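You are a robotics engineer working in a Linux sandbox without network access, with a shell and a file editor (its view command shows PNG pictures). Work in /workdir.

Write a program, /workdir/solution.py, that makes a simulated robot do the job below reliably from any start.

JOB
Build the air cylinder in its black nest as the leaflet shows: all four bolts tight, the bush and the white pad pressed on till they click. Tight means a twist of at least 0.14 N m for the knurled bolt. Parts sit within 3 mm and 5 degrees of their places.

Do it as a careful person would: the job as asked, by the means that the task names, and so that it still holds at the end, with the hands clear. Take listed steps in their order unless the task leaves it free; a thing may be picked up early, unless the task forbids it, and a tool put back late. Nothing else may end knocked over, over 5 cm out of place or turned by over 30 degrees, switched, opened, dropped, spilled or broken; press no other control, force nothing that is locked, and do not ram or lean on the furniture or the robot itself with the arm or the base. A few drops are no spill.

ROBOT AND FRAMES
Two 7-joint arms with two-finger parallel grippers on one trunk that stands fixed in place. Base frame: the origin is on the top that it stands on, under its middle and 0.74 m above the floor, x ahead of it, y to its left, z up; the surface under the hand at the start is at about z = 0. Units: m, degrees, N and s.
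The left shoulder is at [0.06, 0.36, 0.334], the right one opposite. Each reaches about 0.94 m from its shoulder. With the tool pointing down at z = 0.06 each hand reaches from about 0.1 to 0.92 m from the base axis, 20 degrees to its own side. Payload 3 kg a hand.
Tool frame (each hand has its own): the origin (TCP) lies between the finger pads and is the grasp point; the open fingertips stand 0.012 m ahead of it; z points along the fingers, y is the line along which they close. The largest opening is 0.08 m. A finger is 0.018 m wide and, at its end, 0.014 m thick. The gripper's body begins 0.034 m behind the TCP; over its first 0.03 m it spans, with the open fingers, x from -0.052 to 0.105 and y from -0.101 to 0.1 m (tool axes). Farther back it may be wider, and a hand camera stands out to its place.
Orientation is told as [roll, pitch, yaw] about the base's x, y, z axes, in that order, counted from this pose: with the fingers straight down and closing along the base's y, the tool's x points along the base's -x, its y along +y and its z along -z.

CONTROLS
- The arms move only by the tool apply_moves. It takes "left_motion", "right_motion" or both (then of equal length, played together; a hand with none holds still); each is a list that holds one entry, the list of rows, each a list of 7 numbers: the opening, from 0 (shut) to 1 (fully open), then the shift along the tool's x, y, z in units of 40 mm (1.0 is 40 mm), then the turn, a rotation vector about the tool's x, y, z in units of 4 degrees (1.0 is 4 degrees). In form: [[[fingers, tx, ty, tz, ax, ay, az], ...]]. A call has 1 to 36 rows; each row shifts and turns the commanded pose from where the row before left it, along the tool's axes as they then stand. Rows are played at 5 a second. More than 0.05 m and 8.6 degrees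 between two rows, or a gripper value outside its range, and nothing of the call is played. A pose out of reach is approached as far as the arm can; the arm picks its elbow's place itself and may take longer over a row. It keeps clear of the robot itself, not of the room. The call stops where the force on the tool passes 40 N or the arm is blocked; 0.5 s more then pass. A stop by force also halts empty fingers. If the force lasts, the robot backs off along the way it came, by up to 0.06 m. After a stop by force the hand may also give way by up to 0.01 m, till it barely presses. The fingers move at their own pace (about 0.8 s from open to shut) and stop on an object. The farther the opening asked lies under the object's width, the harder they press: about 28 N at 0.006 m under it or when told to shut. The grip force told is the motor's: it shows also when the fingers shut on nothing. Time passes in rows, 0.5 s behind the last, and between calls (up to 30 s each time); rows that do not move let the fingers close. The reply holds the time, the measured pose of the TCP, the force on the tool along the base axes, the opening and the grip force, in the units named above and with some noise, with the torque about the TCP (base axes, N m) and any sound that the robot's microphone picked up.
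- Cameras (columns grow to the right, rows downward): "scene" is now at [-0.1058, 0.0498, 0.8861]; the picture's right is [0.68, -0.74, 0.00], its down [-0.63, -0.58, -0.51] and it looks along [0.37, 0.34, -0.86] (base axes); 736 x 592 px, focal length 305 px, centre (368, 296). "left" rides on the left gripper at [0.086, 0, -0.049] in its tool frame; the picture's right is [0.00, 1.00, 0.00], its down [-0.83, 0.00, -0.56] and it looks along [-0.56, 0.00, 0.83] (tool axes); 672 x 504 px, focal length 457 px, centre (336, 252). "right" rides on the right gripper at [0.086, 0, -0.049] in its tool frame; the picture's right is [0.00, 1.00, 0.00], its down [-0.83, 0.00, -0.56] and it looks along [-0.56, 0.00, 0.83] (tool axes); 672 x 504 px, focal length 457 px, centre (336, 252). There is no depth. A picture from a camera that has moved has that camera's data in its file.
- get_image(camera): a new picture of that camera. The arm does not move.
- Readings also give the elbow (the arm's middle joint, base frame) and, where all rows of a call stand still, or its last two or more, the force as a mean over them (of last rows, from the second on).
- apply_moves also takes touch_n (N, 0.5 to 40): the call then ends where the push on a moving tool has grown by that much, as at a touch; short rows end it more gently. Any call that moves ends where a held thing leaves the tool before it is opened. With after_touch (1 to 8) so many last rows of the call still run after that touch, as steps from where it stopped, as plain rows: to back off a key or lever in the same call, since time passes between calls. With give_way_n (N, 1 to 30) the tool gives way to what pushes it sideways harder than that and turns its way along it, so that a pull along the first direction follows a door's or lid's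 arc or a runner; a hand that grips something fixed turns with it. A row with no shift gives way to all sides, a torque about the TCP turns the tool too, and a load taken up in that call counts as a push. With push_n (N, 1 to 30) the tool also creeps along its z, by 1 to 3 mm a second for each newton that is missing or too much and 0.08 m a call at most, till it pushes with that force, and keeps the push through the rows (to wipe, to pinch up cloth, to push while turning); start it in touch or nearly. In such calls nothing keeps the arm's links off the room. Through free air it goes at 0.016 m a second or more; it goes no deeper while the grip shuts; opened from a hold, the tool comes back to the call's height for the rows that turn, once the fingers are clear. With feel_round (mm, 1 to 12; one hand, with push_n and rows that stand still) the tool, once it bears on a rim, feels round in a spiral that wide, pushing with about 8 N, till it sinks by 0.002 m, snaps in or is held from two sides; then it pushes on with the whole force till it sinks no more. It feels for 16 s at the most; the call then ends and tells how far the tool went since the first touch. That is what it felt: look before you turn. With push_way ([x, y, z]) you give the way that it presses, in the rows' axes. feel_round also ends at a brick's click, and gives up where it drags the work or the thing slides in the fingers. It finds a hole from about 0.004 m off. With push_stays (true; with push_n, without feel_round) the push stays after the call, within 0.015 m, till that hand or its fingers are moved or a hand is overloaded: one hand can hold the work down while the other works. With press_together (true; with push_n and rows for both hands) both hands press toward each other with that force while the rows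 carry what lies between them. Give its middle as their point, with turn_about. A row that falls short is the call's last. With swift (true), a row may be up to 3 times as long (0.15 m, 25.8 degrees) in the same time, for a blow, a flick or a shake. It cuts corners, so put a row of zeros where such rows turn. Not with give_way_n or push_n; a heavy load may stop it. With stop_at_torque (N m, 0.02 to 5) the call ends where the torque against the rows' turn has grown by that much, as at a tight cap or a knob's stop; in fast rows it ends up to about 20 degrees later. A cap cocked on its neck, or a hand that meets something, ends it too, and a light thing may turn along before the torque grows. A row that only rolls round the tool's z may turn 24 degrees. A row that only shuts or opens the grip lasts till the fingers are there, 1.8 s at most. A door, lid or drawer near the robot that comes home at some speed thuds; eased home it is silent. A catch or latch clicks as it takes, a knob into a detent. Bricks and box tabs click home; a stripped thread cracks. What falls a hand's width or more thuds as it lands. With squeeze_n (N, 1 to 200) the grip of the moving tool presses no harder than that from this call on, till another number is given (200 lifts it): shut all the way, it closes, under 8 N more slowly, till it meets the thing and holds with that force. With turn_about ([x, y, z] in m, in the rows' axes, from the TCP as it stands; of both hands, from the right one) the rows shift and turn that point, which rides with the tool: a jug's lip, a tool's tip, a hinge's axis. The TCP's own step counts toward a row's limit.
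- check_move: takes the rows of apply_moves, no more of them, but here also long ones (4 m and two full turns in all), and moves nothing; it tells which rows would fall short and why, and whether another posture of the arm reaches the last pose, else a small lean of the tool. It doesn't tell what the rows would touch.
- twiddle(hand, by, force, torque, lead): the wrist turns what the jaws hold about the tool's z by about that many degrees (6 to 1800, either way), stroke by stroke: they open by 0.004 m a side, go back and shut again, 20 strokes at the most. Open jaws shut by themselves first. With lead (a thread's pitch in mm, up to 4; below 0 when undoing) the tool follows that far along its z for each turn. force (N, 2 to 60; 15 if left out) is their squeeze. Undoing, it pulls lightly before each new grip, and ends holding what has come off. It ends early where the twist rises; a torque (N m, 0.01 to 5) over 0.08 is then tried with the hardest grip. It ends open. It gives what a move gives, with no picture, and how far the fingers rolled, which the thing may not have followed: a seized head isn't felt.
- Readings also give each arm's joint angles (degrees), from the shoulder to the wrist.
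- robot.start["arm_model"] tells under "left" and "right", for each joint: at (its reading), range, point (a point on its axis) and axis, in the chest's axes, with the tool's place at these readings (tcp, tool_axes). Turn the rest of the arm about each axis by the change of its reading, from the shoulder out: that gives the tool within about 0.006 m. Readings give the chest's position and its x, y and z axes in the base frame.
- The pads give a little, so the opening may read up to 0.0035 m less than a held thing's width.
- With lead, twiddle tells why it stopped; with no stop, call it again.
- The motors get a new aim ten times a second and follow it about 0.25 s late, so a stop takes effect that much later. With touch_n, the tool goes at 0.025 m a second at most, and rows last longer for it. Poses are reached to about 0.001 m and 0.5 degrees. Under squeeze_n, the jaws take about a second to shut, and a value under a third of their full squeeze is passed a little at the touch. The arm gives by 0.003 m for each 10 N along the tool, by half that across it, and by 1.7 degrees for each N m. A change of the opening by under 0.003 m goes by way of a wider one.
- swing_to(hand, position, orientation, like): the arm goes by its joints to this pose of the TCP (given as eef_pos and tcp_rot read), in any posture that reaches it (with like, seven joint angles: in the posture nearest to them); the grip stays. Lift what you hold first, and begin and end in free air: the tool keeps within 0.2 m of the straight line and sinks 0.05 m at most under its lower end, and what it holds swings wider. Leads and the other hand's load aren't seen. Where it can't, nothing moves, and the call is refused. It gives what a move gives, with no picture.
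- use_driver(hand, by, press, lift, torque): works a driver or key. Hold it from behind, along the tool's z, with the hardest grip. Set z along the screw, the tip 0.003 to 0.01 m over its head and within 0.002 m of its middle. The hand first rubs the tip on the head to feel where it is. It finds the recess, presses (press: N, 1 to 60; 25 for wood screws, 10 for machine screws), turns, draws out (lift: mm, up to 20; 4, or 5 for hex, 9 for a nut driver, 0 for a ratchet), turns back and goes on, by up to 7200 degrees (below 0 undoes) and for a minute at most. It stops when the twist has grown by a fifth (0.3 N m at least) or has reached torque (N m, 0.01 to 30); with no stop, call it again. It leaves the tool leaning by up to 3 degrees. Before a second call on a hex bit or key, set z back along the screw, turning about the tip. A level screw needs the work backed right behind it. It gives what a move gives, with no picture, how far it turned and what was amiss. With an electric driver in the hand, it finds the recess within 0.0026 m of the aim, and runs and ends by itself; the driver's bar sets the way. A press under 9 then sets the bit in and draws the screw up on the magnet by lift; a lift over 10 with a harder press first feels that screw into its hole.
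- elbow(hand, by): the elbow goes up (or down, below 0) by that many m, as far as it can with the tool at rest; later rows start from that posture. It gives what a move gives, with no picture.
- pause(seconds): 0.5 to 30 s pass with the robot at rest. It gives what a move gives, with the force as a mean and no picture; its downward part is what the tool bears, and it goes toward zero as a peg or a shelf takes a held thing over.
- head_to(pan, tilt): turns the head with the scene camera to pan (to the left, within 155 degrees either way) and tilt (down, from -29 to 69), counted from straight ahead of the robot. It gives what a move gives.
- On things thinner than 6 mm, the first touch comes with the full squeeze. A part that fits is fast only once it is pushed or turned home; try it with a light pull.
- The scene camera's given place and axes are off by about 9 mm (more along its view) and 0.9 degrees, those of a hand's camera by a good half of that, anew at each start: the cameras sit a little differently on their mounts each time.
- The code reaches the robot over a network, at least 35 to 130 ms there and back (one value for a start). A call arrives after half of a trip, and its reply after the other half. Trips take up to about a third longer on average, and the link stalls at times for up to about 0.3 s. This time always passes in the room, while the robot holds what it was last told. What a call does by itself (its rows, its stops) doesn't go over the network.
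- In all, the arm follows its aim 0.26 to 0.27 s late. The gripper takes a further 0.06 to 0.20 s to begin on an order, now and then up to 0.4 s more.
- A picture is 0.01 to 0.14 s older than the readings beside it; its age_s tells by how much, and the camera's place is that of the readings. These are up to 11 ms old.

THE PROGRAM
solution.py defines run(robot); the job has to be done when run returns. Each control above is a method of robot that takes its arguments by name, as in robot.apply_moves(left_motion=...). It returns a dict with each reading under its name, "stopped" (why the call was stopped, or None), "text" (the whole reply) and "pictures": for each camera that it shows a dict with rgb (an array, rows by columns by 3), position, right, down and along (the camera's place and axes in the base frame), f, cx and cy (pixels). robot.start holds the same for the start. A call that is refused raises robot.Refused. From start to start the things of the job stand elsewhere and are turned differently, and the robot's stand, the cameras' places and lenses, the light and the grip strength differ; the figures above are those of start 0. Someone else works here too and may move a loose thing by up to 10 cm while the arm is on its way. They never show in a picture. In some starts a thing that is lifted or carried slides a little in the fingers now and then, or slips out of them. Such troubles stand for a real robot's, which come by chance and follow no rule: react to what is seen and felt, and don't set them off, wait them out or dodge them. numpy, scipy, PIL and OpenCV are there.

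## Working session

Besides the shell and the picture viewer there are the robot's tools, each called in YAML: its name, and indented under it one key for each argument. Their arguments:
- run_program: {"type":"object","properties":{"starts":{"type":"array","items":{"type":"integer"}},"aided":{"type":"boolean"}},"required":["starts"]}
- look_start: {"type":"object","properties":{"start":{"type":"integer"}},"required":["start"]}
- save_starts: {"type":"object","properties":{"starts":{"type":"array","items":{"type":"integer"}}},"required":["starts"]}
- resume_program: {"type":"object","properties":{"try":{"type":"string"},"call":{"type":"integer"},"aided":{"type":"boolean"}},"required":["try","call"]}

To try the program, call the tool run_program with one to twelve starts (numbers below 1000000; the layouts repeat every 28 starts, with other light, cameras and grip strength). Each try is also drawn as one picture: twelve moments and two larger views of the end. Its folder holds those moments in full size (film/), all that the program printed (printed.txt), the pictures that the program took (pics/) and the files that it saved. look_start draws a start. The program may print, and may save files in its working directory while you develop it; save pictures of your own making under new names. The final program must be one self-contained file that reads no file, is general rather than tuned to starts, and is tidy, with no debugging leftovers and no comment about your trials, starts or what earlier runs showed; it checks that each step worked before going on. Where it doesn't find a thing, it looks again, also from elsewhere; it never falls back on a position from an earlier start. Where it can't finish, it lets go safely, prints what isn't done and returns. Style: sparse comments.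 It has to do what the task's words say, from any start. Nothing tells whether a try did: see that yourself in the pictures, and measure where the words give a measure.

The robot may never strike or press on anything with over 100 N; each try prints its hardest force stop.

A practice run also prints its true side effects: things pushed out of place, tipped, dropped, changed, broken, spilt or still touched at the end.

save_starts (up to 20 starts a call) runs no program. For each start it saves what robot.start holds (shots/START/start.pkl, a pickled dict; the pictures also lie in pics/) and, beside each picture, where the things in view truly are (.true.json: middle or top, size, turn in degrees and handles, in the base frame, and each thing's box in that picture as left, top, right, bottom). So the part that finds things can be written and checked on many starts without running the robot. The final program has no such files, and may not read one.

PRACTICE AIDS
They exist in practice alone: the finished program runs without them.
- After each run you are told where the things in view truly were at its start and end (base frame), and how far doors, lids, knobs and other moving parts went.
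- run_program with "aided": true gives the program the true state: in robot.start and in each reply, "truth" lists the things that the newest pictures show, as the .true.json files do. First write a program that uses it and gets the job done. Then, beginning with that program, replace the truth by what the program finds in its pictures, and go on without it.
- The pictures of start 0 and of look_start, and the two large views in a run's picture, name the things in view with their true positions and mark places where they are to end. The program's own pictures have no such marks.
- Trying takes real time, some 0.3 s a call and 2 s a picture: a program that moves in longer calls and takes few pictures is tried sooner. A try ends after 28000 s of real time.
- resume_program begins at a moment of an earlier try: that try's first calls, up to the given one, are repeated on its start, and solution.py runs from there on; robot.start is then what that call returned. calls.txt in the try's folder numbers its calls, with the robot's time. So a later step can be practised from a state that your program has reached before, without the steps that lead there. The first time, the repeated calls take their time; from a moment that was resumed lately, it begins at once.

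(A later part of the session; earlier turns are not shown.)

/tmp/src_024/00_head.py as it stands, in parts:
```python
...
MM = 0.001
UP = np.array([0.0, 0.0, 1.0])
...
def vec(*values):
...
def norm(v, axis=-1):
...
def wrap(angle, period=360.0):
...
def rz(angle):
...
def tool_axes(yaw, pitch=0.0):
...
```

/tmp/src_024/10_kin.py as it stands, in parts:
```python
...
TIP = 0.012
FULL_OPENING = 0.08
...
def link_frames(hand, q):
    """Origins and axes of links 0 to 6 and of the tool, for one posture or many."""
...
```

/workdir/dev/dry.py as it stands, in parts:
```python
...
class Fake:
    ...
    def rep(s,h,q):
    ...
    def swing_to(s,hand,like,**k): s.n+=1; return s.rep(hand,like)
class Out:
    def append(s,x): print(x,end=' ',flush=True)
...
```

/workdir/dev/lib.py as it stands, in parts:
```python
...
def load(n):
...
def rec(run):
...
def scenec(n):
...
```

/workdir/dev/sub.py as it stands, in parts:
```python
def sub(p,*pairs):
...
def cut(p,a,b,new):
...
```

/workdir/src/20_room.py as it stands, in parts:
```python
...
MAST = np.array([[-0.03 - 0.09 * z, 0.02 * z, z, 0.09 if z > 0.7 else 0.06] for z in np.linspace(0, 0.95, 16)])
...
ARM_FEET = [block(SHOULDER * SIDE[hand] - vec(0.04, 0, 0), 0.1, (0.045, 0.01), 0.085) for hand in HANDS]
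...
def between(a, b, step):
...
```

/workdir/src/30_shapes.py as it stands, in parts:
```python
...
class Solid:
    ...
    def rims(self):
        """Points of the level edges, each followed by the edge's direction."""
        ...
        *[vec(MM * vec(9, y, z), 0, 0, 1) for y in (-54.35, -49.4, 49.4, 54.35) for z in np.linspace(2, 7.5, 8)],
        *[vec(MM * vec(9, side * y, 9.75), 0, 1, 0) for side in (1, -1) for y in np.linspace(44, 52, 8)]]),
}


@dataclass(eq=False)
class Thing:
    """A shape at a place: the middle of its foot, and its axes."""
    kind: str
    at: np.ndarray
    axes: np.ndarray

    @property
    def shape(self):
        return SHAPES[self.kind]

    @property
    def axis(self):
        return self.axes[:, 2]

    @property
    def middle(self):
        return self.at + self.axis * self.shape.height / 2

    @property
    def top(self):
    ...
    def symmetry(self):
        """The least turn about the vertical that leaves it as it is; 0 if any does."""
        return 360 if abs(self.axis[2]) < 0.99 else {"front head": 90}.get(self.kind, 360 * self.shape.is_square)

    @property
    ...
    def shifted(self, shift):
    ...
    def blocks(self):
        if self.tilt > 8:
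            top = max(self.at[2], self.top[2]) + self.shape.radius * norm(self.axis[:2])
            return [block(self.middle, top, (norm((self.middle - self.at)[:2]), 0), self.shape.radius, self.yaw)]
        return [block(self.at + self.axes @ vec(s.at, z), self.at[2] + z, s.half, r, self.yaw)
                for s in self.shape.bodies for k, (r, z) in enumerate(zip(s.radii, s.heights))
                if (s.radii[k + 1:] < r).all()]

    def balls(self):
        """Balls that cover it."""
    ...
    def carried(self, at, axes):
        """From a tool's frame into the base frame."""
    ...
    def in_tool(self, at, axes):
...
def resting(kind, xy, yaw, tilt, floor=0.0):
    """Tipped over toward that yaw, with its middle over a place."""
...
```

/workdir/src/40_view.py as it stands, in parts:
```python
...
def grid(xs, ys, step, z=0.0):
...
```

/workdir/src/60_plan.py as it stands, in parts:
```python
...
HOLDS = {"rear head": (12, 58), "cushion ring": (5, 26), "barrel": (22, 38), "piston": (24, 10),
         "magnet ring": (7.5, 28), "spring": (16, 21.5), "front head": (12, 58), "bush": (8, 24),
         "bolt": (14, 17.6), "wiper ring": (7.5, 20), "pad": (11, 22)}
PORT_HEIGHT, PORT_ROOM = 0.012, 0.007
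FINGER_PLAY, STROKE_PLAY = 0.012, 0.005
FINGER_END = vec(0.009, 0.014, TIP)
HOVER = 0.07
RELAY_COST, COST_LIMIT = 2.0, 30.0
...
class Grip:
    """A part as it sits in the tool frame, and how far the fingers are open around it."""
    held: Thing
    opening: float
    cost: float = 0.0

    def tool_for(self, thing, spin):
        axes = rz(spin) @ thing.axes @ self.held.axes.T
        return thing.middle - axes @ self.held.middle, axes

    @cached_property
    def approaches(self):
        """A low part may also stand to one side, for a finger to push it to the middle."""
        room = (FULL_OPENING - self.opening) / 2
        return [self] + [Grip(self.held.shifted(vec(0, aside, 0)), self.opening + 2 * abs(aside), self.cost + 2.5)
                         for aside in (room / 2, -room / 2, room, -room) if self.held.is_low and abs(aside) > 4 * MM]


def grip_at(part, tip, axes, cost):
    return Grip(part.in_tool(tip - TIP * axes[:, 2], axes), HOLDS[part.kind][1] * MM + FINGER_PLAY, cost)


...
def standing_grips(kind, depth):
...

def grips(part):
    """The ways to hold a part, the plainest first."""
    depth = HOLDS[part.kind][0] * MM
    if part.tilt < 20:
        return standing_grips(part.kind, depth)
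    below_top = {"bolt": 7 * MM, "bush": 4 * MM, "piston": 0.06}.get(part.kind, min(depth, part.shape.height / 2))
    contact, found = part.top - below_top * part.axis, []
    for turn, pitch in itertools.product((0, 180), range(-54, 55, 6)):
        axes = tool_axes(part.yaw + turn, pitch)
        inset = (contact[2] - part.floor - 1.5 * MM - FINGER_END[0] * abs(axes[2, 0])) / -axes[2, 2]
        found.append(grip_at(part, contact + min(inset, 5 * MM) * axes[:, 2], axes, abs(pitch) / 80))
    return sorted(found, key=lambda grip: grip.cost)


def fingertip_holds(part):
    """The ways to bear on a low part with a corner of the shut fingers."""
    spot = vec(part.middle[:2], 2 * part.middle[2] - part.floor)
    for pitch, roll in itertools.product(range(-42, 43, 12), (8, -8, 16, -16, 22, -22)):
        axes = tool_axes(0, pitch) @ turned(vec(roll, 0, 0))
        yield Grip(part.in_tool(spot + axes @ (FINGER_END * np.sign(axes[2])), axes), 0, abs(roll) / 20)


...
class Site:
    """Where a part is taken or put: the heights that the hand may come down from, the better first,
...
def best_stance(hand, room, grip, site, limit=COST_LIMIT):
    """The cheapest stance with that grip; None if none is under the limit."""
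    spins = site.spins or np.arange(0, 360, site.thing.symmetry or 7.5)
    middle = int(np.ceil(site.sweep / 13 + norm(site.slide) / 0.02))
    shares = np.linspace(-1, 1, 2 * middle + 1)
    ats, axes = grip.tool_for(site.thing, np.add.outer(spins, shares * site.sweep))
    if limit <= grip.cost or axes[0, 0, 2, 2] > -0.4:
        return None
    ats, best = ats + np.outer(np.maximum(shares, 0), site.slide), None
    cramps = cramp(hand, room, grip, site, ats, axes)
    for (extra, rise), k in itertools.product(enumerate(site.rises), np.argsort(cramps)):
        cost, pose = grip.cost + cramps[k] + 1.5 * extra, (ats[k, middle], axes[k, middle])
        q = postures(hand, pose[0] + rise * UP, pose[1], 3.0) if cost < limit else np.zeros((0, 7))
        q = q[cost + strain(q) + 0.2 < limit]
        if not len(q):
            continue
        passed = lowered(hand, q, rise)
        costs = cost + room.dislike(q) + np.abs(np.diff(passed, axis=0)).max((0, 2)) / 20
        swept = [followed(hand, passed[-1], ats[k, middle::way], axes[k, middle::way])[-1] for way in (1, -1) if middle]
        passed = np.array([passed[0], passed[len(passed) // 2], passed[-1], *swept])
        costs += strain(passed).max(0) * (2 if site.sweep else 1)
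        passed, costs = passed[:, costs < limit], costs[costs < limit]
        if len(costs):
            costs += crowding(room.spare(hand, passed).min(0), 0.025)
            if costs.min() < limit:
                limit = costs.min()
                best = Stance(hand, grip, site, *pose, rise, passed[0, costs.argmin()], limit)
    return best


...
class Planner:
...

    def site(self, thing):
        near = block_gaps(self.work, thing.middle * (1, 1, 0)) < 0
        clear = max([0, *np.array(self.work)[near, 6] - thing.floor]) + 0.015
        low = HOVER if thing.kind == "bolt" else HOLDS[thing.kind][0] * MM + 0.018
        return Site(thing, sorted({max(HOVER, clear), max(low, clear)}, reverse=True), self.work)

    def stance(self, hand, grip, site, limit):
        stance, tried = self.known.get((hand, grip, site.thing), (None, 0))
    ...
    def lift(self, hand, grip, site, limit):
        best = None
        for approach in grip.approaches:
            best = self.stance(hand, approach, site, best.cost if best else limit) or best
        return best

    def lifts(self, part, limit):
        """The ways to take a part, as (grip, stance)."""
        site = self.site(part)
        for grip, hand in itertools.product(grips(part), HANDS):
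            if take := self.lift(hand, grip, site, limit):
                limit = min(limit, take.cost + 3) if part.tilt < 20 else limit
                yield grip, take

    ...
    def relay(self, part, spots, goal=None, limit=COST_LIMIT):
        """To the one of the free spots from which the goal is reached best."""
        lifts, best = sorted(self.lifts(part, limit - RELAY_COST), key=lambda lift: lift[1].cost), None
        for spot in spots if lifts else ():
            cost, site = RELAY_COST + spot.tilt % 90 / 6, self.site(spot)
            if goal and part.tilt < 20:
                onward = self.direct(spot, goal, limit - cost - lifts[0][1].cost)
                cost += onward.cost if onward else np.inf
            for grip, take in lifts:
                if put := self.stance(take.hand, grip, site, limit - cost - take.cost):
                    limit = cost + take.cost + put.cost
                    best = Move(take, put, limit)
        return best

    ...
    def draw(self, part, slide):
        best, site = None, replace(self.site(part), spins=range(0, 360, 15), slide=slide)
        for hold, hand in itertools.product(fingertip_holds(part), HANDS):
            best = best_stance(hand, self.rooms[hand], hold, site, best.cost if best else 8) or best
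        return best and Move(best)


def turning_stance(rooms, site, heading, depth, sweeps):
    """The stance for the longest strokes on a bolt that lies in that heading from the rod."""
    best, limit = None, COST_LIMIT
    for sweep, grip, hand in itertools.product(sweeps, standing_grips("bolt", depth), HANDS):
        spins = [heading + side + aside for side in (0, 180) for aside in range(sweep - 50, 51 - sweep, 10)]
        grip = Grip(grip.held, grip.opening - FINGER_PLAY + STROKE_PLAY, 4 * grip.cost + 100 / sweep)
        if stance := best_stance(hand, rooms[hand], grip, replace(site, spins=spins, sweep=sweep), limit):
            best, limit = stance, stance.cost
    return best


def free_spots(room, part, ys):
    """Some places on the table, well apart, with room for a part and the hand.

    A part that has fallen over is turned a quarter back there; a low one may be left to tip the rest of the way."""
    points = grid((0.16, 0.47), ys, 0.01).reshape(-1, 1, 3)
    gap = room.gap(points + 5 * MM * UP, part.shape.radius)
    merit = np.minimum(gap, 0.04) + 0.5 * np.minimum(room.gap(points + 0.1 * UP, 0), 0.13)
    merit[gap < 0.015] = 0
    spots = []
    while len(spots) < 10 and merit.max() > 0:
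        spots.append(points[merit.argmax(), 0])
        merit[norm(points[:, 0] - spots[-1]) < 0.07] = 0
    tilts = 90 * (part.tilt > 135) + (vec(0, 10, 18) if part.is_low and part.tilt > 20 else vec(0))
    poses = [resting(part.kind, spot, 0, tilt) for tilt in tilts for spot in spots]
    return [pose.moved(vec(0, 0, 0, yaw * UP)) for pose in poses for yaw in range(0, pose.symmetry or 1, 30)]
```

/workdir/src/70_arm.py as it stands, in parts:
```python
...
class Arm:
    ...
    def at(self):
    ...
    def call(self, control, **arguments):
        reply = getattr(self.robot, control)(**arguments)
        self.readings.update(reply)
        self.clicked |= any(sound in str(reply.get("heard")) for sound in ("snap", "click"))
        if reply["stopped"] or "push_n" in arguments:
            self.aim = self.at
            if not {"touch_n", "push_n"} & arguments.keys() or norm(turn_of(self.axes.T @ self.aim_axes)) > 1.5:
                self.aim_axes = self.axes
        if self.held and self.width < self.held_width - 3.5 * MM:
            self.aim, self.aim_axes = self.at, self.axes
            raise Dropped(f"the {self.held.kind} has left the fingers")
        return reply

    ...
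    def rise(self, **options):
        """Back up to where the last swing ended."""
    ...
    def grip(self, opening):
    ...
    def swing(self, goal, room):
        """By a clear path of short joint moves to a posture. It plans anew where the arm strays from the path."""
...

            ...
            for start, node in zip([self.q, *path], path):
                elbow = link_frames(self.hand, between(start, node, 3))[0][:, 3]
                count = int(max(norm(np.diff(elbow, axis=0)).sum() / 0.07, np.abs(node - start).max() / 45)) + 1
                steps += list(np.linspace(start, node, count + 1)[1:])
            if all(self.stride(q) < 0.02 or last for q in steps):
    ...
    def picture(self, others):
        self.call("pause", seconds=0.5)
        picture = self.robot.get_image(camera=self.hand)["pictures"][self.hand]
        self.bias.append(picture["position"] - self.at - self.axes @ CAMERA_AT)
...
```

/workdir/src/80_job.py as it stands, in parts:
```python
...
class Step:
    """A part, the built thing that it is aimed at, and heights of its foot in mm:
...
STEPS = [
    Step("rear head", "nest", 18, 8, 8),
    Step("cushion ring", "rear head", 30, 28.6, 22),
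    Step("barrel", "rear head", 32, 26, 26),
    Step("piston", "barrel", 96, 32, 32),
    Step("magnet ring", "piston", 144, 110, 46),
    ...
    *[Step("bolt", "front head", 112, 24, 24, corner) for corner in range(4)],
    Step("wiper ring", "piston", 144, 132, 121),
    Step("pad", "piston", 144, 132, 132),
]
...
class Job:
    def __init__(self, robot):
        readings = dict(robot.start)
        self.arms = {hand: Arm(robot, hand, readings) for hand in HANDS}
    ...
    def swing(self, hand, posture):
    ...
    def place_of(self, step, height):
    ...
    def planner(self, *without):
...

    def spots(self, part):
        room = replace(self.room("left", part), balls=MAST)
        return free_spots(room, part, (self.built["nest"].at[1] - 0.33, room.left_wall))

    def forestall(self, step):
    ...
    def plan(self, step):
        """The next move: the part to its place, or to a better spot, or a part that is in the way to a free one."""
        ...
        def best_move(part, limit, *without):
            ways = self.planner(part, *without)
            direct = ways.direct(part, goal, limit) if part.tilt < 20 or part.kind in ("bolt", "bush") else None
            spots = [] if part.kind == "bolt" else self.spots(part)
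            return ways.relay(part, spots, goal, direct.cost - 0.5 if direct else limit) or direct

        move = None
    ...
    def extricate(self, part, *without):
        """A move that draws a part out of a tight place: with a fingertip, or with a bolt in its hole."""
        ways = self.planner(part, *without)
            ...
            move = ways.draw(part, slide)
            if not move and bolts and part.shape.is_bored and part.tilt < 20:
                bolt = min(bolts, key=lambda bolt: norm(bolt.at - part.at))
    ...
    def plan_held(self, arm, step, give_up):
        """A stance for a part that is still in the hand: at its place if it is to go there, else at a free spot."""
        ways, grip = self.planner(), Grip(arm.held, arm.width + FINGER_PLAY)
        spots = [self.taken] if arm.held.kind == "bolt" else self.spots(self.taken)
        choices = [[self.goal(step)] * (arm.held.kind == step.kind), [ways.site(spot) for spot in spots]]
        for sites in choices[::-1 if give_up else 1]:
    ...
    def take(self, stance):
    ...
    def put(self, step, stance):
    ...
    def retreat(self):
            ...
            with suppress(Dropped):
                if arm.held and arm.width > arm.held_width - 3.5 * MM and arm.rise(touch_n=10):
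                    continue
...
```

```bash
cd /workdir; cat > /tmp/ls.py <<'E'
exec(open('/workdir/dev/lib.py').read())
import os
S=[]
for d in sorted(glob.glob('/workdir/runs/02*')):
    if not os.path.exists(d+'/rec.pkl'): continue
    f=open(d+'/rec.pkl','rb')
    while True:
        try: a=pickle.load(f)
        except Exception: break
        if a[0]=='search':
            p=Thing(*a[1]); t=Thing(*a[4]); tr=a[5]
            print(d[-12:],a[6].ljust(12),p.kind.ljust(12),'from',(p.middle*1000).round(),'true',np.array(tr['centre'])*1000,'tilt',tr['tilt'],'fit',(t.middle*1000).round(),a[2])
E
python /tmp/ls.py; du -sh runs; df -h /workdir | tail -1
```

```text
024_start140 rear head    rear head    from [183. 618.  12.] true [175. 623.  12.] tilt 0 fit [181. 618.  12.] [93, 97, 102]
024_start145 rear head    rear head    from [253. 285.  86.] true [243. 275.  12.] tilt 0 fit [244. 267.  12.] [101, 105, 110]
024_start145 rear head    rear head    from [244. 268.  12.] true [243. 275.  12.] tilt 0 fit [244. 267.  12.] [126, 130, 134]
024_start145 cushion ring cushion ring from [341. 287.  82.] true [341. 287.  37.] tilt 0 fit [341. 287.  37.] [193, 197, 201]
024_start145 cushion ring cushion ring from [341. 286. 105.] true [342. 287.  37.] tilt 0 fit [341. 287.  37.] [219, 223, 227]
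024_start145 barrel       barrel       from [312. 231. 112.] true [282. 165.  19.] tilt 90 fit [282. 165.  19.] [289, 293, 297]
024_start145 piston       piston       from [336. 245. 197.] true [330.  95.  11.] tilt 96 fit [329.  95.  11.] [447, 451, 455, 459, 463, 468]
024_start145 piston       piston       from [311.  -3.  11.] true [325.  64.  11.] tilt 96 fit [325.  64.  11.] [489, 493, 497]
024_start145 piston       pad          from [307.  97.  10.] true [299.  49.  11.] tilt 0 fit [299.  49.  11.] [500, 503, 508]
024_start145 piston       piston       from [336. 123.  11.] true [326.  68.  11.] tilt 96 fit [325.  68.  11.] [527, 531, 535]
024_start145 piston       piston       from [336. 127.  11.] true [326.  63.  11.] tilt 96 fit [325.  63.  11.] [554, 558, 562]
024_start145 piston       piston       from [336. 122.  11.] true [327.  72.  11.] tilt 96 fit [326.  72.  11.] [581, 585, 589]
024_start145 piston       piston       from [316. 131.  11.] true [321.  96.  11.] tilt 96 fit [321.  96.  11.] [609, 613, 617]
024_start147 wiper ring   wiper ring   from [194. 430.   5.] true [193. 430.   5.] tilt 0 fit [193. 430.   5.] [807, 815, 819]
024_start147 wiper ring   wiper ring   from [193. 430.   5.] true [193. 430.   5.] tilt 0 fit [193. 430.   5.] [861, 869, 873]
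024_start147 wiper ring   wiper ring   from [193. 430.   5.] true [193. 430.   5.] tilt 0 fit [193. 430.   5.] [907, 915, 919]
024_start148 cushion ring cushion ring from [218. 434.   5.] true [141. 498.   5.] tilt 0 fit [141. 498.   5.] [157, 168, 172]
024_start148 cushion ring cushion ring from [218. 434.   5.] true [141. 498.   5.] tilt 0 fit [141. 498.   5.] [233, 237, 241]
024_start149 rear head    rear head    from [280.  25. 168.] true [272.  25.  12.] tilt 0 fit [280.  26.  12.] [100, 104, 108]
024_start149 barrel       barrel       from [200. 297. 204.] true [200. 297.  35.] tilt 0 fit [199. 296.  35.] [210, 214, 219]
024_start149 piston       piston       from [210. 346. 187.] true [205. 349.  56.] tilt 0 fit [205. 349.  56.] [282, 294, 298]
024_start149 spring       spring       from [240. 457. 176.] true [240. 457.  20.] tilt 0 fit [240. 456.  20.] [422, 425, 429]
024_start149 front head   front head   from [ 89. 225.  11.] true [ 88. 222.  11.] tilt 0 fit [ 87. 222.  11.] [489, 502, 507]
024_start149 front head   front head   from [ 89. 225.  11.] true [ 88. 222.  11.] tilt 0 fit [ 87. 222.  11.] [535, 548, 553]
024_start149 front head   front head   from [ 89. 225.  11.] true [ 88. 222.  11.] tilt 0 fit [ 87. 222.  11.] [581, 594, 599]
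024_start149 front head   front head   from [ 89. 225.  11.] true [ 88. 222.  11.] tilt 0 fit [ 87. 222.  11.] [627, 640, 645]
024_start149 front head   front head   from [ 89. 224.  11.] true [ 88. 222.  11.] tilt 0 fit [ 87. 222.  11.] [673, 686, 691]
024_start153 cushion ring cushion ring from [330. 265.  27.] true [331. 267.  29.] tilt 9 fit [331. 266.  29.] [136, 140, 144]
024_start153 cushion ring cushion ring from [431. 266.  29.] true [330. 265.  27.] tilt 0 fit [329. 264.  27.] [161, 165, 169, 172, 176, 180]
024_start158 cushion ring cushion ring from [160. 475.  73.] true [ 82. 636.  13.] tilt 90 fit [ 82. 635.  13.] [127, 131]
024_start158 barrel       barrel       from [199. 425.  94.] true [240. 443.  19.] tilt 90 fit [240. 442.  19.] [166, 177, 183]
024_start158 piston       piston       from [160. 475. 101.] true [184. 463.  11.] tilt 96 fit [184. 462.  11.] [280, 295]
024_start158 piston       piston       from [214. 463.  11.] true [183. 461.  11.] tilt 96 fit [183. 461.  11.] [314, 318, 322]
024_start158 piston       piston       from [213. 461.  11.] true [183. 461.  11.] tilt 96 fit [183. 461.  11.] [340, 344, 348]
024_start158 piston       piston       from [213. 461.  11.] true [183. 461.  11.] tilt 96 fit [183. 461.  11.] [366, 370, 374]
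024_start158 piston       piston       from [213. 461.  11.] true [181. 456.  11.] tilt 96 fit [181. 456.  11.] [392, 396, 400]
024_start158 piston       piston       from [211. 456.  11.] true [181. 456.  11.] tilt 96 fit [181. 456.  11.] [417, 421]
024_start162 rear head    rear head    from [386. 453. 104.] true [415. 381.  29.] tilt 90 fit [409. 386.  29.] [91, 95, 100]
024_start166 barrel       barrel       from [414. 419. 105.] true [413. 418.  35.] tilt 0 fit [413. 418.  35.] [209, 213, 219]
024_start166 bush         bush         from [458.  26. 173.] true [453.  18.  12.] tilt 90 fit [454.  18.  12.] [431, 435, 439]
024_start166 bush         bush         from [503. -69.  12.] true [459.   5.  10.] tilt 71 fit [460.   5.  10.] [470, 476, 480, 483, 487, 492]
024_start166 bush         bush         from [459.   5.  10.] true [459.   5.  10.] tilt 71 fit [459.   4.  10.] [512, 516, 520]
024_start166 bush         bush         from [459.   4.  10.] true [459.   5.  10.] tilt 71 fit [459.   4.  10.] [537, 541, 545]
024_start166 bush         bush         from [458.   4.  10.] true [457.  -2.  10.] tilt 71 fit [457.  -3.  10.] [562, 566, 570]
024_start166 bush         bush         from [488. -54.  10.] true [457.  -2.  10.] tilt 71 fit [457.  -2.  10.] [599, 602, 607]
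024_start166 bush         bush         from [487. -54.  10.] true [460.  -7.  10.] tilt 71 fit [460.  -7.  10.] [635, 639, 643]
024_start166 bush         bush         from [461.  -6.  10.] true [460.  -7.  10.] tilt 71 fit [460.  -7.  10.] [670, 675, 680]
024_start166 bush         bush         from [460.  -7.  10.] true [460.  -7.  10.] tilt 71 fit [460.  -7.  10.] [701, 706, 711]
024_start166 bush         bush         from [460.  -7.  10.] true [458.  -8.  10.] tilt 71 fit [459.  -8.  10.] [732, 737, 742]
024_start166 bush         bush         from [459.  -8.  10.] true [458.  -8.  10.] tilt 71 fit [458.  -8.  10.] [763, 768, 773]
024_start166 bush         bush         from [459.  -8.  10.] true [458.  -9.  11.] tilt 71 fit [458.  -9.  11.] [794, 799, 804]
024_start166 bolt 3       bolt         from [410. 119. 137.] true [411. 119.  67.] tilt 2 fit [413. 120.  67.] [939, 943, 947]
024_start166 wiper ring   wiper ring   from [329. 214. 126.] true [329. 212.  37.] tilt 0 fit [329. 212.  37.] [1250, 1254, 1258]
024_start166 pad          pad          from [329. 212. 143.] true [329. 211.  56.] tilt 10 fit [329. 211.  56.] [1305, 1309, 1313]
2.7G	runs
/dev/vda        252G  4.2G   77G   6% /
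```

```bash
cd /workdir; head -3 runs/024_start145/calls.txt | cut -c1-200; cat > /tmp/sw.py <<'E'
import re,glob,numpy as np
R=[]
for d in glob.glob('/workdir/runs/024_*')[:6]:
    T={}
    for l in open(d+'/calls.txt'):
        m=re.match(r'\s*(\d+)\D+?([\d.]+)',l)
        if m: T[int(m[1])]=l
    last={}
    for l in open(d+'/log.txt'):
        m=re.match(r'\s+(\d+) (\d+)s (\w+) (\w) .*?-> \[([^\]]*)\].* q\[([^\]]*)\]',l)
        if not m: continue
        n=int(m[1]); p=np.array(m[5].split(),float); q=np.array(m[6].split(),float); h=m[4]
        if m[3]=='swing' and h in last and last[h][0]==n-1 and last[h][4]=='swing': R.append((int(m[2])-last[h][3],np.linalg.norm(p-last[h][1]),np.abs(q-last[h][2]).max()))
        last[h]=(n,p,q,int(m[2]),m[3])
R=np.array(R)
for a,b in (0,5),(5,10),(10,15),(15,20),(20,30),(30,40),(40,50):
    k=(R[:,2]>=a)&(R[:,2]<b); print(a,b,k.sum(),R[k].mean(0).round(1))
for a,b in (0,30),(30,60),(60,100),(100,150),(150,200),(200,300),(300,500):
    k=(R[:,1]>=a)&(R[:,1]<b); print(a,b,k.sum(),R[k].mean(0).round(1))
E
python /tmp/sw.py; for n in 145 158 162 166; do grep -B4 "has left the fingers" runs/024_start$n/log.txt | grep -E "^  [0-9]|TROUBLE" | sed 's/F\[.*w/ w/' | cut -c1-190; done
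```

```text
1 1.8 s apply_moves
2 3.6 s apply_moves
3 4.8 s swing_to
0 5 3 [1.  0.2 0.3]
5 10 20 [ 1.1 50.9  7.8]
10 15 424 [  1.3 104.6  11.8]
15 20 186 [ 1.3 97.9 16.6]
20 30 149 [ 1.4 90.4 23.6]
30 40 114 [ 1.6 77.4 33.6]
40 50 27 [ 1.9 77.8 41.5]
0 30 102 [ 1.3 22.1 20.1]
30 60 187 [ 1.3 43.4 20.7]
60 100 210 [ 1.4 75.2 18.9]
100 150 252 [  1.4 122.7  15.3]
150 200 134 [  1.4 167.3  15.9]
200 300 36 [  1.6 218.   22. ]
300 500 2 [  2.  303.2  34.5]
  211 274s apply r 'touch_n': 4.0 o38 d[ 0.  0. 17.] r[0. 0. 0.] -> [339.8 286.5  50.5] [  -0.1    0.  -157.5]  w38.0 q[  65   49    2   88   -2   43 -135]  
  212 275s apply r  o0 d[0. 0. 0.] r[0. 0. 0.] -> [339.7 286.5  50.4] [  -0.1    0.  -157.5]  w24.1 q[  65   49    2   88   -2   43 -135]  
  213 277s apply r  o0 d[  0.   0. -70.] r[0. 0. 0.] -> [340.7 286.  118.4] [  -0.1    0.  -157.5]  w0.0 q[  66   42    1   89   -1   49 -136]  
!! TROUBLE in take the cushion ring has left the fingers
  201 265s apply l 'touch_n': 4.0 o50 d[-7.1  0.  33.3] r[0. 0. 0.] -> [414.8 418.8  61.3] [-0.1 11.9 15.1]  w49.8 q[ -5  10  -4 155   4  27   2]  
  202 267s apply l  o0 d[0. 0. 0.] r[0. 0. 0.] -> [414.8 418.8  61.4] [-0.1 11.8 15.1]  w37.6 q[ -5  10  -4 155   4  27   2]  
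  203 270s apply l  o0 d[ 14.6   0.  -68.5] r[0. 0. 0.] -> [414.7 419.4 131.8] [-0.1 11.7 15.1]  w the measured one 
!! TROUBLE in take the barrel has left the fingers
  426 568s swing r dq 1 -> [456.2  24.4 188.1] [ -7.1  -2.4 103.8]  w the measured one {'heard': 'thud'}
!! TROUBLE in put the bush has left the fingers
  931 1267s apply r 'touch_n': 4.0 o30 d[ 0.  0. 26.] r[0. 0. 0.] -> [410.7 118.9 125.7] [-0.1 -0.1 52.5]  w29.9 q[ 53  24   1 118  -1  37   2]  
  932 1268s apply r  o0 d[0. 0. 0.] r[0. 0. 0.] -> [410.8 118.8 125.8] [-0.1 -0.1 52.5]  w17.1 q[ 53  24   1 118  -1  37   2]  
  933 1270s apply r  o0 d[  0.   0. -70.] r[0. 0. 0.] -> [410.5 119.3 195.6] [-0.1 -0.1 52.5]  w the measured one 
!! TROUBLE in take the bolt has left the fingers
```

```bash
cd /workdir; cat > /tmp/ed.py <<'E'
exec(open('/workdir/dev/sub.py').read())
sub('src/70_arm.py',
'''        self.clicked |= any(sound in str(reply.get("heard")) for sound in ("snap", "click"))
''','''        heard = str(reply.get("heard"))
        clicks = heard.count("snap") + heard.count("click")
        self.clicked |= clicks > 0
        self.readings["catches"] += clicks - heard.count("pop")
''',
'''                elbow = link_frames(self.hand, between(start, node, 3))[0][:, 3]
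                count = int(max(norm(np.diff(elbow, axis=0)).sum() / 0.07, np.abs(node - start).max() / 45)) + 1
''','''                travel = norm(np.diff(link_frames(self.hand, between(start, node, 3))[0], axis=0)).sum(0)
                count = int(max(travel[3] / 0.07, travel[7] / 0.05 * bool(self.held), max(abs(node - start)) / 45)) + 1
''',
'''self.robot.get_image(camera=self.hand)["pictures"]''','''self.call("get_image", camera=self.hand)["pictures"]''',
'''        if reply["stopped"] or "push_n"''','''        if reply.get("stopped") or "push_n"''')
sub('src/80_job.py',
'readings = dict(robot.start)','readings = dict(robot.start, catches=0)',
'Step("wiper ring", "piston"','Step("wiper ring", "front head"',
'Step("pad", "piston"','Step("pad", "front head"',
'and arm.rise(touch_n=10):','and (arm.rise(touch_n=10) or not arm.touched):')
E
python /tmp/ed.py; python - <<'E'
import pickle
st,S=pickle.load(open('/workdir/data/s0.pkl','rb'))
print(st.keys()); print(S[0][3].keys())
E
grep -n "get_image" /workdir/dev/*.py | head -5
```

```text
dict_keys(['stopped', 'text', 'clock', 'left_eef_pos', 'left_tcp_rot', 'left_force', 'left_ft_torque', 'left_width', 'left_finger_force', 'left_joint angles', 'left_elbow', 'right_eef_pos', 'right_tcp_rot', 'right_force', 'right_ft_torque', 'right_width', 'right_finger_force', 'right_joint angles', 'right_elbow', 'chest position', 'chest axes', 'head pan, tilt', 'truth', 'pictures', 'arm_model'])
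dict_keys(['left_eef_pos', 'left_tcp_rot', 'left_force', 'left_mean force', 'left_ft_torque', 'left_width', 'left_finger_force', 'left_joint angles', 'left_elbow'])
/workdir/dev/base.py:40:        rep = s.r.get_image(camera=s.h)
/workdir/dev/e10.py:40:        if not tr: s.arms['left'].robot.get_image(camera='scene'); tr = pick()
/workdir/dev/e4.py:34:    robot.get_image(camera='scene')
/workdir/dev/e5.py:48:            im = robot.get_image(camera=h)
/workdir/dev/hook.py:19:            if name == 'get_image': _last['truth'] = rep.get('truth'); return rep
```

```bash
cd /workdir; cat > /tmp/ed.py <<'E'
exec(open('/workdir/dev/sub.py').read())
sub('src/30_shapes.py',
'''    @property
    def is_low(self):''','''    @property
    def is_fallen(self):
        return self.tilt > 8

    @property
    def is_low(self):''',
'''        return 360 if abs(self.axis[2]) < 0.99 else {"front head": 90}.get(self.kind, 360 * self.shape.is_square)
''','''        if abs(self.axis[2]) < 0.99:
            return 180 if self.kind in REVERSIBLE and abs(self.tilt - 90) < 1 else 360
        return {"front head": 90}.get(self.kind, 360 * self.shape.is_square)
''',
'''        if self.tilt > 8:
''','''        if self.is_fallen:
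''',
'''np.linspace(44, 52, 8)]]),
}
''','''np.linspace(44, 52, 8)]]),
}
REVERSIBLE = ("cushion ring", "barrel", "magnet ring", "spring", "wiper ring")
''')
sub('src/60_plan.py',
'''    """A part as it sits in the tool frame, and how far the fingers are open around it."""
    held: Thing
    opening: float
    cost: float = 0.0
''','''    """A part as it sits in the tool frame, its width there, and how much wider the fingers open."""
    held: Thing
    width: float
    cost: float = 0.0
    play: float = FINGER_PLAY

    @property
    def opening(self):
        return min(self.width + self.play, FULL_OPENING)
''',
'''        return [self] + [Grip(self.held.shifted(vec(0, aside, 0)), self.opening + 2 * abs(aside), self.cost + 2.5)
                         for aside in (room / 2, -room / 2, room, -room) if self.held.is_low and abs(aside) > 4 * MM]
''','''        return [Grip(self.held.shifted(vec(0, aside, 0)), self.width, self.cost + 2.5, self.play + 2 * abs(aside))
                for aside in (room / 2, -room / 2, room, -room) if abs(aside) > 4 * MM]
''',
'''    def approaches(self):
        """A low part may also stand to one side, for a finger to push it to the middle."""''','''    def sideways(self):
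        """The same with the part off to one side, for a finger to push it to the middle."""''',
'''        for approach in grip.approaches:
''','''        for approach in [grip] + grip.sideways * (site.thing.is_low or bool(site.thing.is_fallen)):
''',
'''def grip_at(part, tip, axes, cost):
    return Grip(part.in_tool(tip - TIP * axes[:, 2], axes), HOLDS[part.kind][1] * MM + FINGER_PLAY, cost)
''','''def grip_at(part, tip, axes, cost, width=None):
    return Grip(part.in_tool(tip - TIP * axes[:, 2], axes), width or HOLDS[part.kind][1] * MM, cost)
''',
'''PORT_HEIGHT, PORT_ROOM =''','''# How far from its foot, in mm, a fallen part may be taken, where that is not its middle.
FALLEN_HOLDS = {"barrel": (35, 52), "piston": (30, 67, 87), "spring": (20, 28), "bush": (17,), "bolt": (115,)}
PORT_HEIGHT, PORT_ROOM =''',
'0, abs(roll) / 20)','0, abs(roll) / 20, 0)',
'axes[0, 0, 2, 2] > -0.4','axes[0, 0, 2, 2] > -0.15',
'''grip = Grip(grip.held, grip.opening - FINGER_PLAY + STROKE_PLAY, 4 * grip.cost + 100 / sweep)''','''grip = replace(grip, cost=4 * grip.cost + 100 / sweep, play=STROKE_PLAY)''',
'''    def site(self, thing):
''','''    def site(self, thing, any_yaw=False):
''',
'''        low = HOVER if thing.kind == "bolt" else HOLDS[thing.kind][0] * MM + 0.018
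        return Site(thing, sorted({max(HOVER, clear), max(low, clear)}, reverse=True), self.work)
''','''        low = HOVER if thing.kind == "bolt" else HOLDS[thing.kind][0] * MM + 0.018
        rises = sorted({max(HOVER, clear), max(low, clear)}, reverse=True)
        return Site(thing, rises, self.work, range(0, 360, 15) if any_yaw else ())
''',
'''limit = min(limit, take.cost + 3) if part.tilt < 20 else limit''','''limit = limit if part.is_fallen else min(limit, take.cost + 3)''',
'''            cost, site = RELAY_COST + spot.tilt % 90 / 6, self.site(spot)
            if goal and part.tilt < 20:
''','''            cost, site = RELAY_COST + abs(wrap(spot.tilt, 90)) / 8, self.site(spot, part.is_fallen)
            if goal and not part.is_fallen:
''',
'''replace(self.site(part), spins=range(0, 360, 15), slide=slide)''','''replace(self.site(part, True), slide=slide)''')
cut('src/60_plan.py','def grips(part):','def fingertip_holds','''@cache
def fallen_grips(kind, tilt):
    """Across the part, or at a higher cost, from end to end."""
    part, found = resting(kind, (0, 0), 0, tilt), []
    over_port = 0.018 * UP * part.shape.is_square * abs(part.axis[0])
    contacts = [part.at + along * MM * part.axis for along in FALLEN_HOLDS.get(kind, ())] or [part.middle + over_port]
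    holds = [(0, contact, None) for contact in contacts]
    if kind == "piston":
        holds.append((90, part.at + 7 * MM * part.axis + 0.013 * UP, 0.0135))
    elif kind not in ("spring", "bolt") and abs(tilt - 90) < 25:
        holds.append((90, part.middle + over_port, np.ptp(part.shape.rims[:, :3] @ part.axes[0])))
    for (turn, contact, width), flip, pitch in itertools.product(holds, (0, 180), range(-54, 55, 6)):
        axes = tool_axes(turn + flip, pitch)
        inset = (contact[2] - 1.5 * MM - FINGER_END[0] * abs(axes[2, 0])) / -axes[2, 2]
        found.append(grip_at(part, contact + min(inset, 5 * MM) * axes[:, 2], axes, (abs(pitch) + turn) / 80, width))
    return sorted(found, key=lambda grip: grip.cost)


def grips(part):
    """The ways to hold a part, the plainest first."""
    if part.is_fallen:
        return fallen_grips(part.kind, round(part.tilt))
    return standing_grips(part.kind, HOLDS[part.kind][0] * MM)


''')
cut('src/60_plan.py','def free_spots',None,'''def righting_tilts(part):
    """The tilts at which a fallen part may be set down, for it to tip the rest of a quarter turn back."""
    steady = 0.6 * np.degrees(np.arctan2(part.shape.radius, part.shape.height / 2))
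    if part.tilt > 135:
        return [90, 100, 110, 118]
    return [tilt for tilt in (0, 8, 16, 26, 34) if tilt <= steady * part.is_fallen]


def free_spots(room, part, ys, tilts):
    """Some places on the table, well apart, with room for a part and the hand."""
    points = grid((0.16, 0.47), ys, 0.01).reshape(-1, 1, 3)
    gap = room.gap(points + 5 * MM * UP, part.size if tilts[0] else part.shape.radius)
    merit = np.minimum(gap, 0.04) + 0.5 * np.minimum(room.gap(points + 0.1 * UP, 0), 0.13)
    merit[gap < 0.015] = 0
    spots = []
    while len(spots) < 10 and merit.max() > 0:
        spots.append(points[merit.argmax(), 0])
        merit[norm(points[:, 0] - spots[-1]) < 0.07] = 0
    yaws = [0] if part.is_fallen else range(0, part.symmetry or 1, 30)
    return [resting(part.kind, spot, yaw, tilt) for tilt in tilts for spot in spots for yaw in yaws]
''')
sub('src/80_job.py',
'''    def spots(self, part):
        room = replace(self.room("left", part), balls=MAST)
        return free_spots(room, part, (self.built["nest"].at[1] - 0.33, room.left_wall))
''','''    def spots(self, part, tilts=None):
        room = replace(self.room("left", part), balls=MAST)
        return free_spots(room, part, (self.built["nest"].at[1] - 0.33, room.left_wall), tilts or righting_tilts(part))
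''',
'''            direct = ways.direct(part, goal, limit) if part.tilt < 20 or part.kind in ("bolt", "bush") else None
            spots = [] if part.kind == "bolt" else self.spots(part)
            return ways.relay(part, spots, goal, direct.cost - 0.5 if direct else limit) or direct
''','''            top_heavy = part.kind == "bolt" or part.kind == "bush" and 20 < part.tilt < 135
            direct = ways.direct(part, goal, limit)
            if direct and (not part.is_fallen or part.kind == "spring"):
                limit = direct.cost - 0.5
            return ways.relay(part, [] if top_heavy else self.spots(part), goal, limit) or direct
''',
'''        ways = self.planner(part, *without)
        bolts = [bolt for bolt in self.loose if bolt.kind == "bolt" and bolt.tilt < 20]
''','''        ways = self.planner(part, *without)
        if part.is_fallen and (move := ways.relay(part, self.spots(part, [part.tilt]))):
            return move
        bolts = [bolt for bolt in self.loose if bolt.kind == "bolt" and not bolt.is_fallen]
''',
'''A move that draws a part out of a tight place: with a fingertip, or with a bolt in its hole.''','''A move that gets a part out of a tight place: as it lies, with a fingertip, or with a bolt in its hole.''',
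'part.shape.is_bored and part.tilt < 20','part.shape.is_bored and not part.is_fallen',
'Grip(arm.held, arm.width + FINGER_PLAY)','Grip(arm.held, arm.width)',
'[ways.site(spot) for spot in spots]]','[ways.site(spot, self.taken.is_fallen) for spot in spots]]')
E
python /tmp/ed.py; cat > dev/dry2.py <<'E'
# planner statistics for fallen parts at random places
exec(open('/workdir/dev/dry.py').read().split('class Out')[0])
TILTS={'rear head':(90,180),'front head':(90,180),'bush':(71,71,180),'pad':(90,180),'piston':(96,),'bolt':(86.8,)}
for seed in range(int(sys.argv[1]),int(sys.argv[2])):
    rng=np.random.default_rng(seed); n=rng.integers(28); k=seed%14 if len(sys.argv)<4 else int(sys.argv[3]); step=STEPS[k]
    base,T=scenec(n); base.left_wall+=.005; f=Fake(); job=Job(f); job.base=base; job.built={'nest':T[0]}; job.fixtures=[T[-1]]; job.loose=T[1:-1]
    for s in STEPS[:k+1]:
        src=[t for t in job.loose if t.kind==s.kind][0]; job.loose.remove(src)
        if s is not step: job.built[s.name]=job.place_of(s,s.seat)
    room=replace(job.room('left'),balls=MAST); room.blocks=(*room.blocks[:-2],*ARM_FEET)
    ok=lambda t: room.gap(t.balls()[:,:3],0)>0 and t.middle[0]>.03
    while True:
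        yaw=rng.uniform(0,360); p=resting(step.kind,src.at+(T[0].at-src.at)*rng.uniform(0,.5)+rng.normal(0,.04,3),yaw,rng.choice(TILTS.get(step.kind,(90,))))
        if ok(p): break
    if p.tilt==90 and not p.shape.is_square or step.kind=='bolt':
        for _ in range(int(rng.exponential(30))):
            q=p.shifted(2*MM*rz(yaw)[:,1])
            if ok(q): p=q
    job.loose.append(p); t0=time.time(); print(seed,'L',n,step.kind,(p.middle[:2]*1000).round(),'yaw %.0f tilt %.0f gap %.0f wall %.0f:'%(yaw,p.tilt,room.gap(p.balls()[:,:3],0)*1000,base.left_wall*1000),end=' ')
    for _ in range(5):
        part=[t for t in job.loose if t.kind==step.kind][-1]
        if step.kind=='bolt': job.fixtures+=[t for t in job.loose if t.kind=='bolt' and t is not part]; job.loose=[t for t in job.loose if t not in job.fixtures]
        st=replace(step,release=112) if step.kind=='bush' and part.is_fallen else step
        try: m=job.plan(st)
        except Trouble: print('NONE',end=' '); break
        if not m.put: print('DRAW',end=' '); m.take.site.thing.at+=m.take.site.slide; continue
        if any(m.put.site.slide): print('HOOK',end=' '); break
        lean=lambda s: round(np.degrees(np.arcsin(s.axes[2,0])))
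        final=m.put.site.thing.at[2]==st.release*MM; sp=m.put.grip.held.carried(m.put.at,m.put.axes)
        print(f"[{m.take.site.thing.kind[:4]} {m.take.hand[0]}{'E'*int(abs(m.take.grip.held.axis[1])>.7)}{'A'*(m.take.grip is not m.put.grip)} {lean(m.take)}>{lean(m.put)} t{sp.tilt:.0f} c{m.take.cost:.0f}/{m.put.cost:.0f}]",end=' ')
        arm=job.arms[m.take.hand]
        try: job.swing(arm.hand,m.take.posture)
        except Trouble: print('NOPATH1',end=' '); arm.readings.update(f.rep(arm.hand,m.take.posture))
        job.loose.remove(m.take.site.thing); arm.held=m.put.grip.held
        try: job.swing(arm.hand,m.put.posture)
        except Trouble: print('NOPATH2',end=' '); arm.readings.update(f.rep(arm.hand,m.put.posture))
        arm.held=None
        if final: print('OK',end=' '); break
        job.loose.append(resting(sp.kind,sp.middle,sp.yaw,0 if sp.tilt<40 else TILTS.get(sp.kind,(90,))[0] if sp.tilt<130 else 180))
    print('cpu %.0f'%(time.time()-t0),flush=True)
E
(timeout 500 python dev/dry2.py 0 28 > /tmp/d1.txt 2>&1 &) ; timeout 500 python dev/dry2.py 28 56 > /tmp/d2.txt 2>&1; sleep 20; cat /tmp/d1.txt /tmp/d2.txt | sort -k4,5 | cut -c1-190
```

```text
                             ~~~~~~~~~~~~~~^~~~~~~~~~~~~~~~~~~~~~~~~~~~~~~~~~~~~~~~~~~~~~~~~~~
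                             ~~~~~~~~~~~~~~^~~~~~~~~~~~~~~~~~~~~~~~~~~~~~~~~~~~~~~~~~~~~~~~~~~
                  ~~~~~~^^^^^^^^^^^^^^^^^^^^^^^^^^^^^^^^^^^^^^^^^^^^^^^^^^^^^^^^^^^^^^^^^^^^^
                  ~~~~~~^^^^^^^^^^^^^^^^^^^^^^^^^^^^^^^^^^^^^^^^^^^^^^^^^^^^^^^^^^^^^^^^^^^^^
               ~~~~~~~~~^^^^^^^^^^^^^^^^^^^^^^^^^
               ~~~~~~~~~^^^^^^^^^^^^^^^^^^^^^^^^^
           ~~~~~~~~^^^^
           ~~~~~~~~^^^^
           ~~~~~~~~~^^^^^^^^^^^^^^^^^^^^^^^^^^^^^^^^^^^^^^^^^
           ~~~~~~~~~^^^^^^^^^^^^^^^^^^^^^^^^^^^^^^^^^^^^^^^^^
           ~~~~~~~~~~^^^^^^^^^^^^^^^^^^^^^^^^^^^^^^^^^^^^^^^^^^^^^^^^^^^^^^^^^^
           ~~~~~~~~~~^^^^^^^^^^^^^^^^^^^^^^^^^^^^^^^^^^^^^^^^^^^^^^^^^^^^^^^^^^
    try: m=job.plan(st)
    try: m=job.plan(st)
  File "/workdir/src/80_job.py", line 225, in best_move
  File "/workdir/src/80_job.py", line 225, in best_move
  File "/workdir/src/60_plan.py", line 227, in lift
  File "/workdir/src/60_plan.py", line 227, in lift
  File "/workdir/src/80_job.py", line 229, in plan
  File "/workdir/src/80_job.py", line 229, in plan
  File "/workdir/src/60_plan.py", line 235, in lifts
  File "/workdir/src/60_plan.py", line 235, in lifts
  File "/workdir/dev/dry2.py", line 24, in <module>
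  File "/workdir/dev/dry2.py", line 24, in <module>
  File "/workdir/src/60_plan.py", line 254, in relay
  File "/workdir/src/60_plan.py", line 254, in relay
    for approach in [grip] + grip.sideways * (site.thing.is_low or bool(site.thing.is_fallen)):
    for approach in [grip] + grip.sideways * (site.thing.is_low or bool(site.thing.is_fallen)):
    return ways.relay(part, [] if top_heavy else self.spots(part), goal, limit) or direct
    return ways.relay(part, [] if top_heavy else self.spots(part), goal, limit) or direct
    move = best_move(part, move.cost if move else COST_LIMIT) or move
    move = best_move(part, move.cost if move else COST_LIMIT) or move
0 L 23 rear head [304. 497.] yaw 97 tilt 180 gap 39 wall 696: Traceback (most recent call last):
28 L 18 rear head [351. 455.] yaw 319 tilt 180 gap 26 wall 644: Traceback (most recent call last):
    if take := self.lift(hand, grip, site, limit):
    if take := self.lift(hand, grip, site, limit):
TypeError: can't multiply sequence by non-int of type 'numpy.bool'
TypeError: can't multiply sequence by non-int of type 'numpy.bool'
    lifts, best = sorted(self.lifts(part, limit - RELAY_COST), key=lambda lift: lift[1].cost), None
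    lifts, best = sorted(self.lifts(part, limit - RELAY_COST), key=lambda lift: lift[1].cost), None
```

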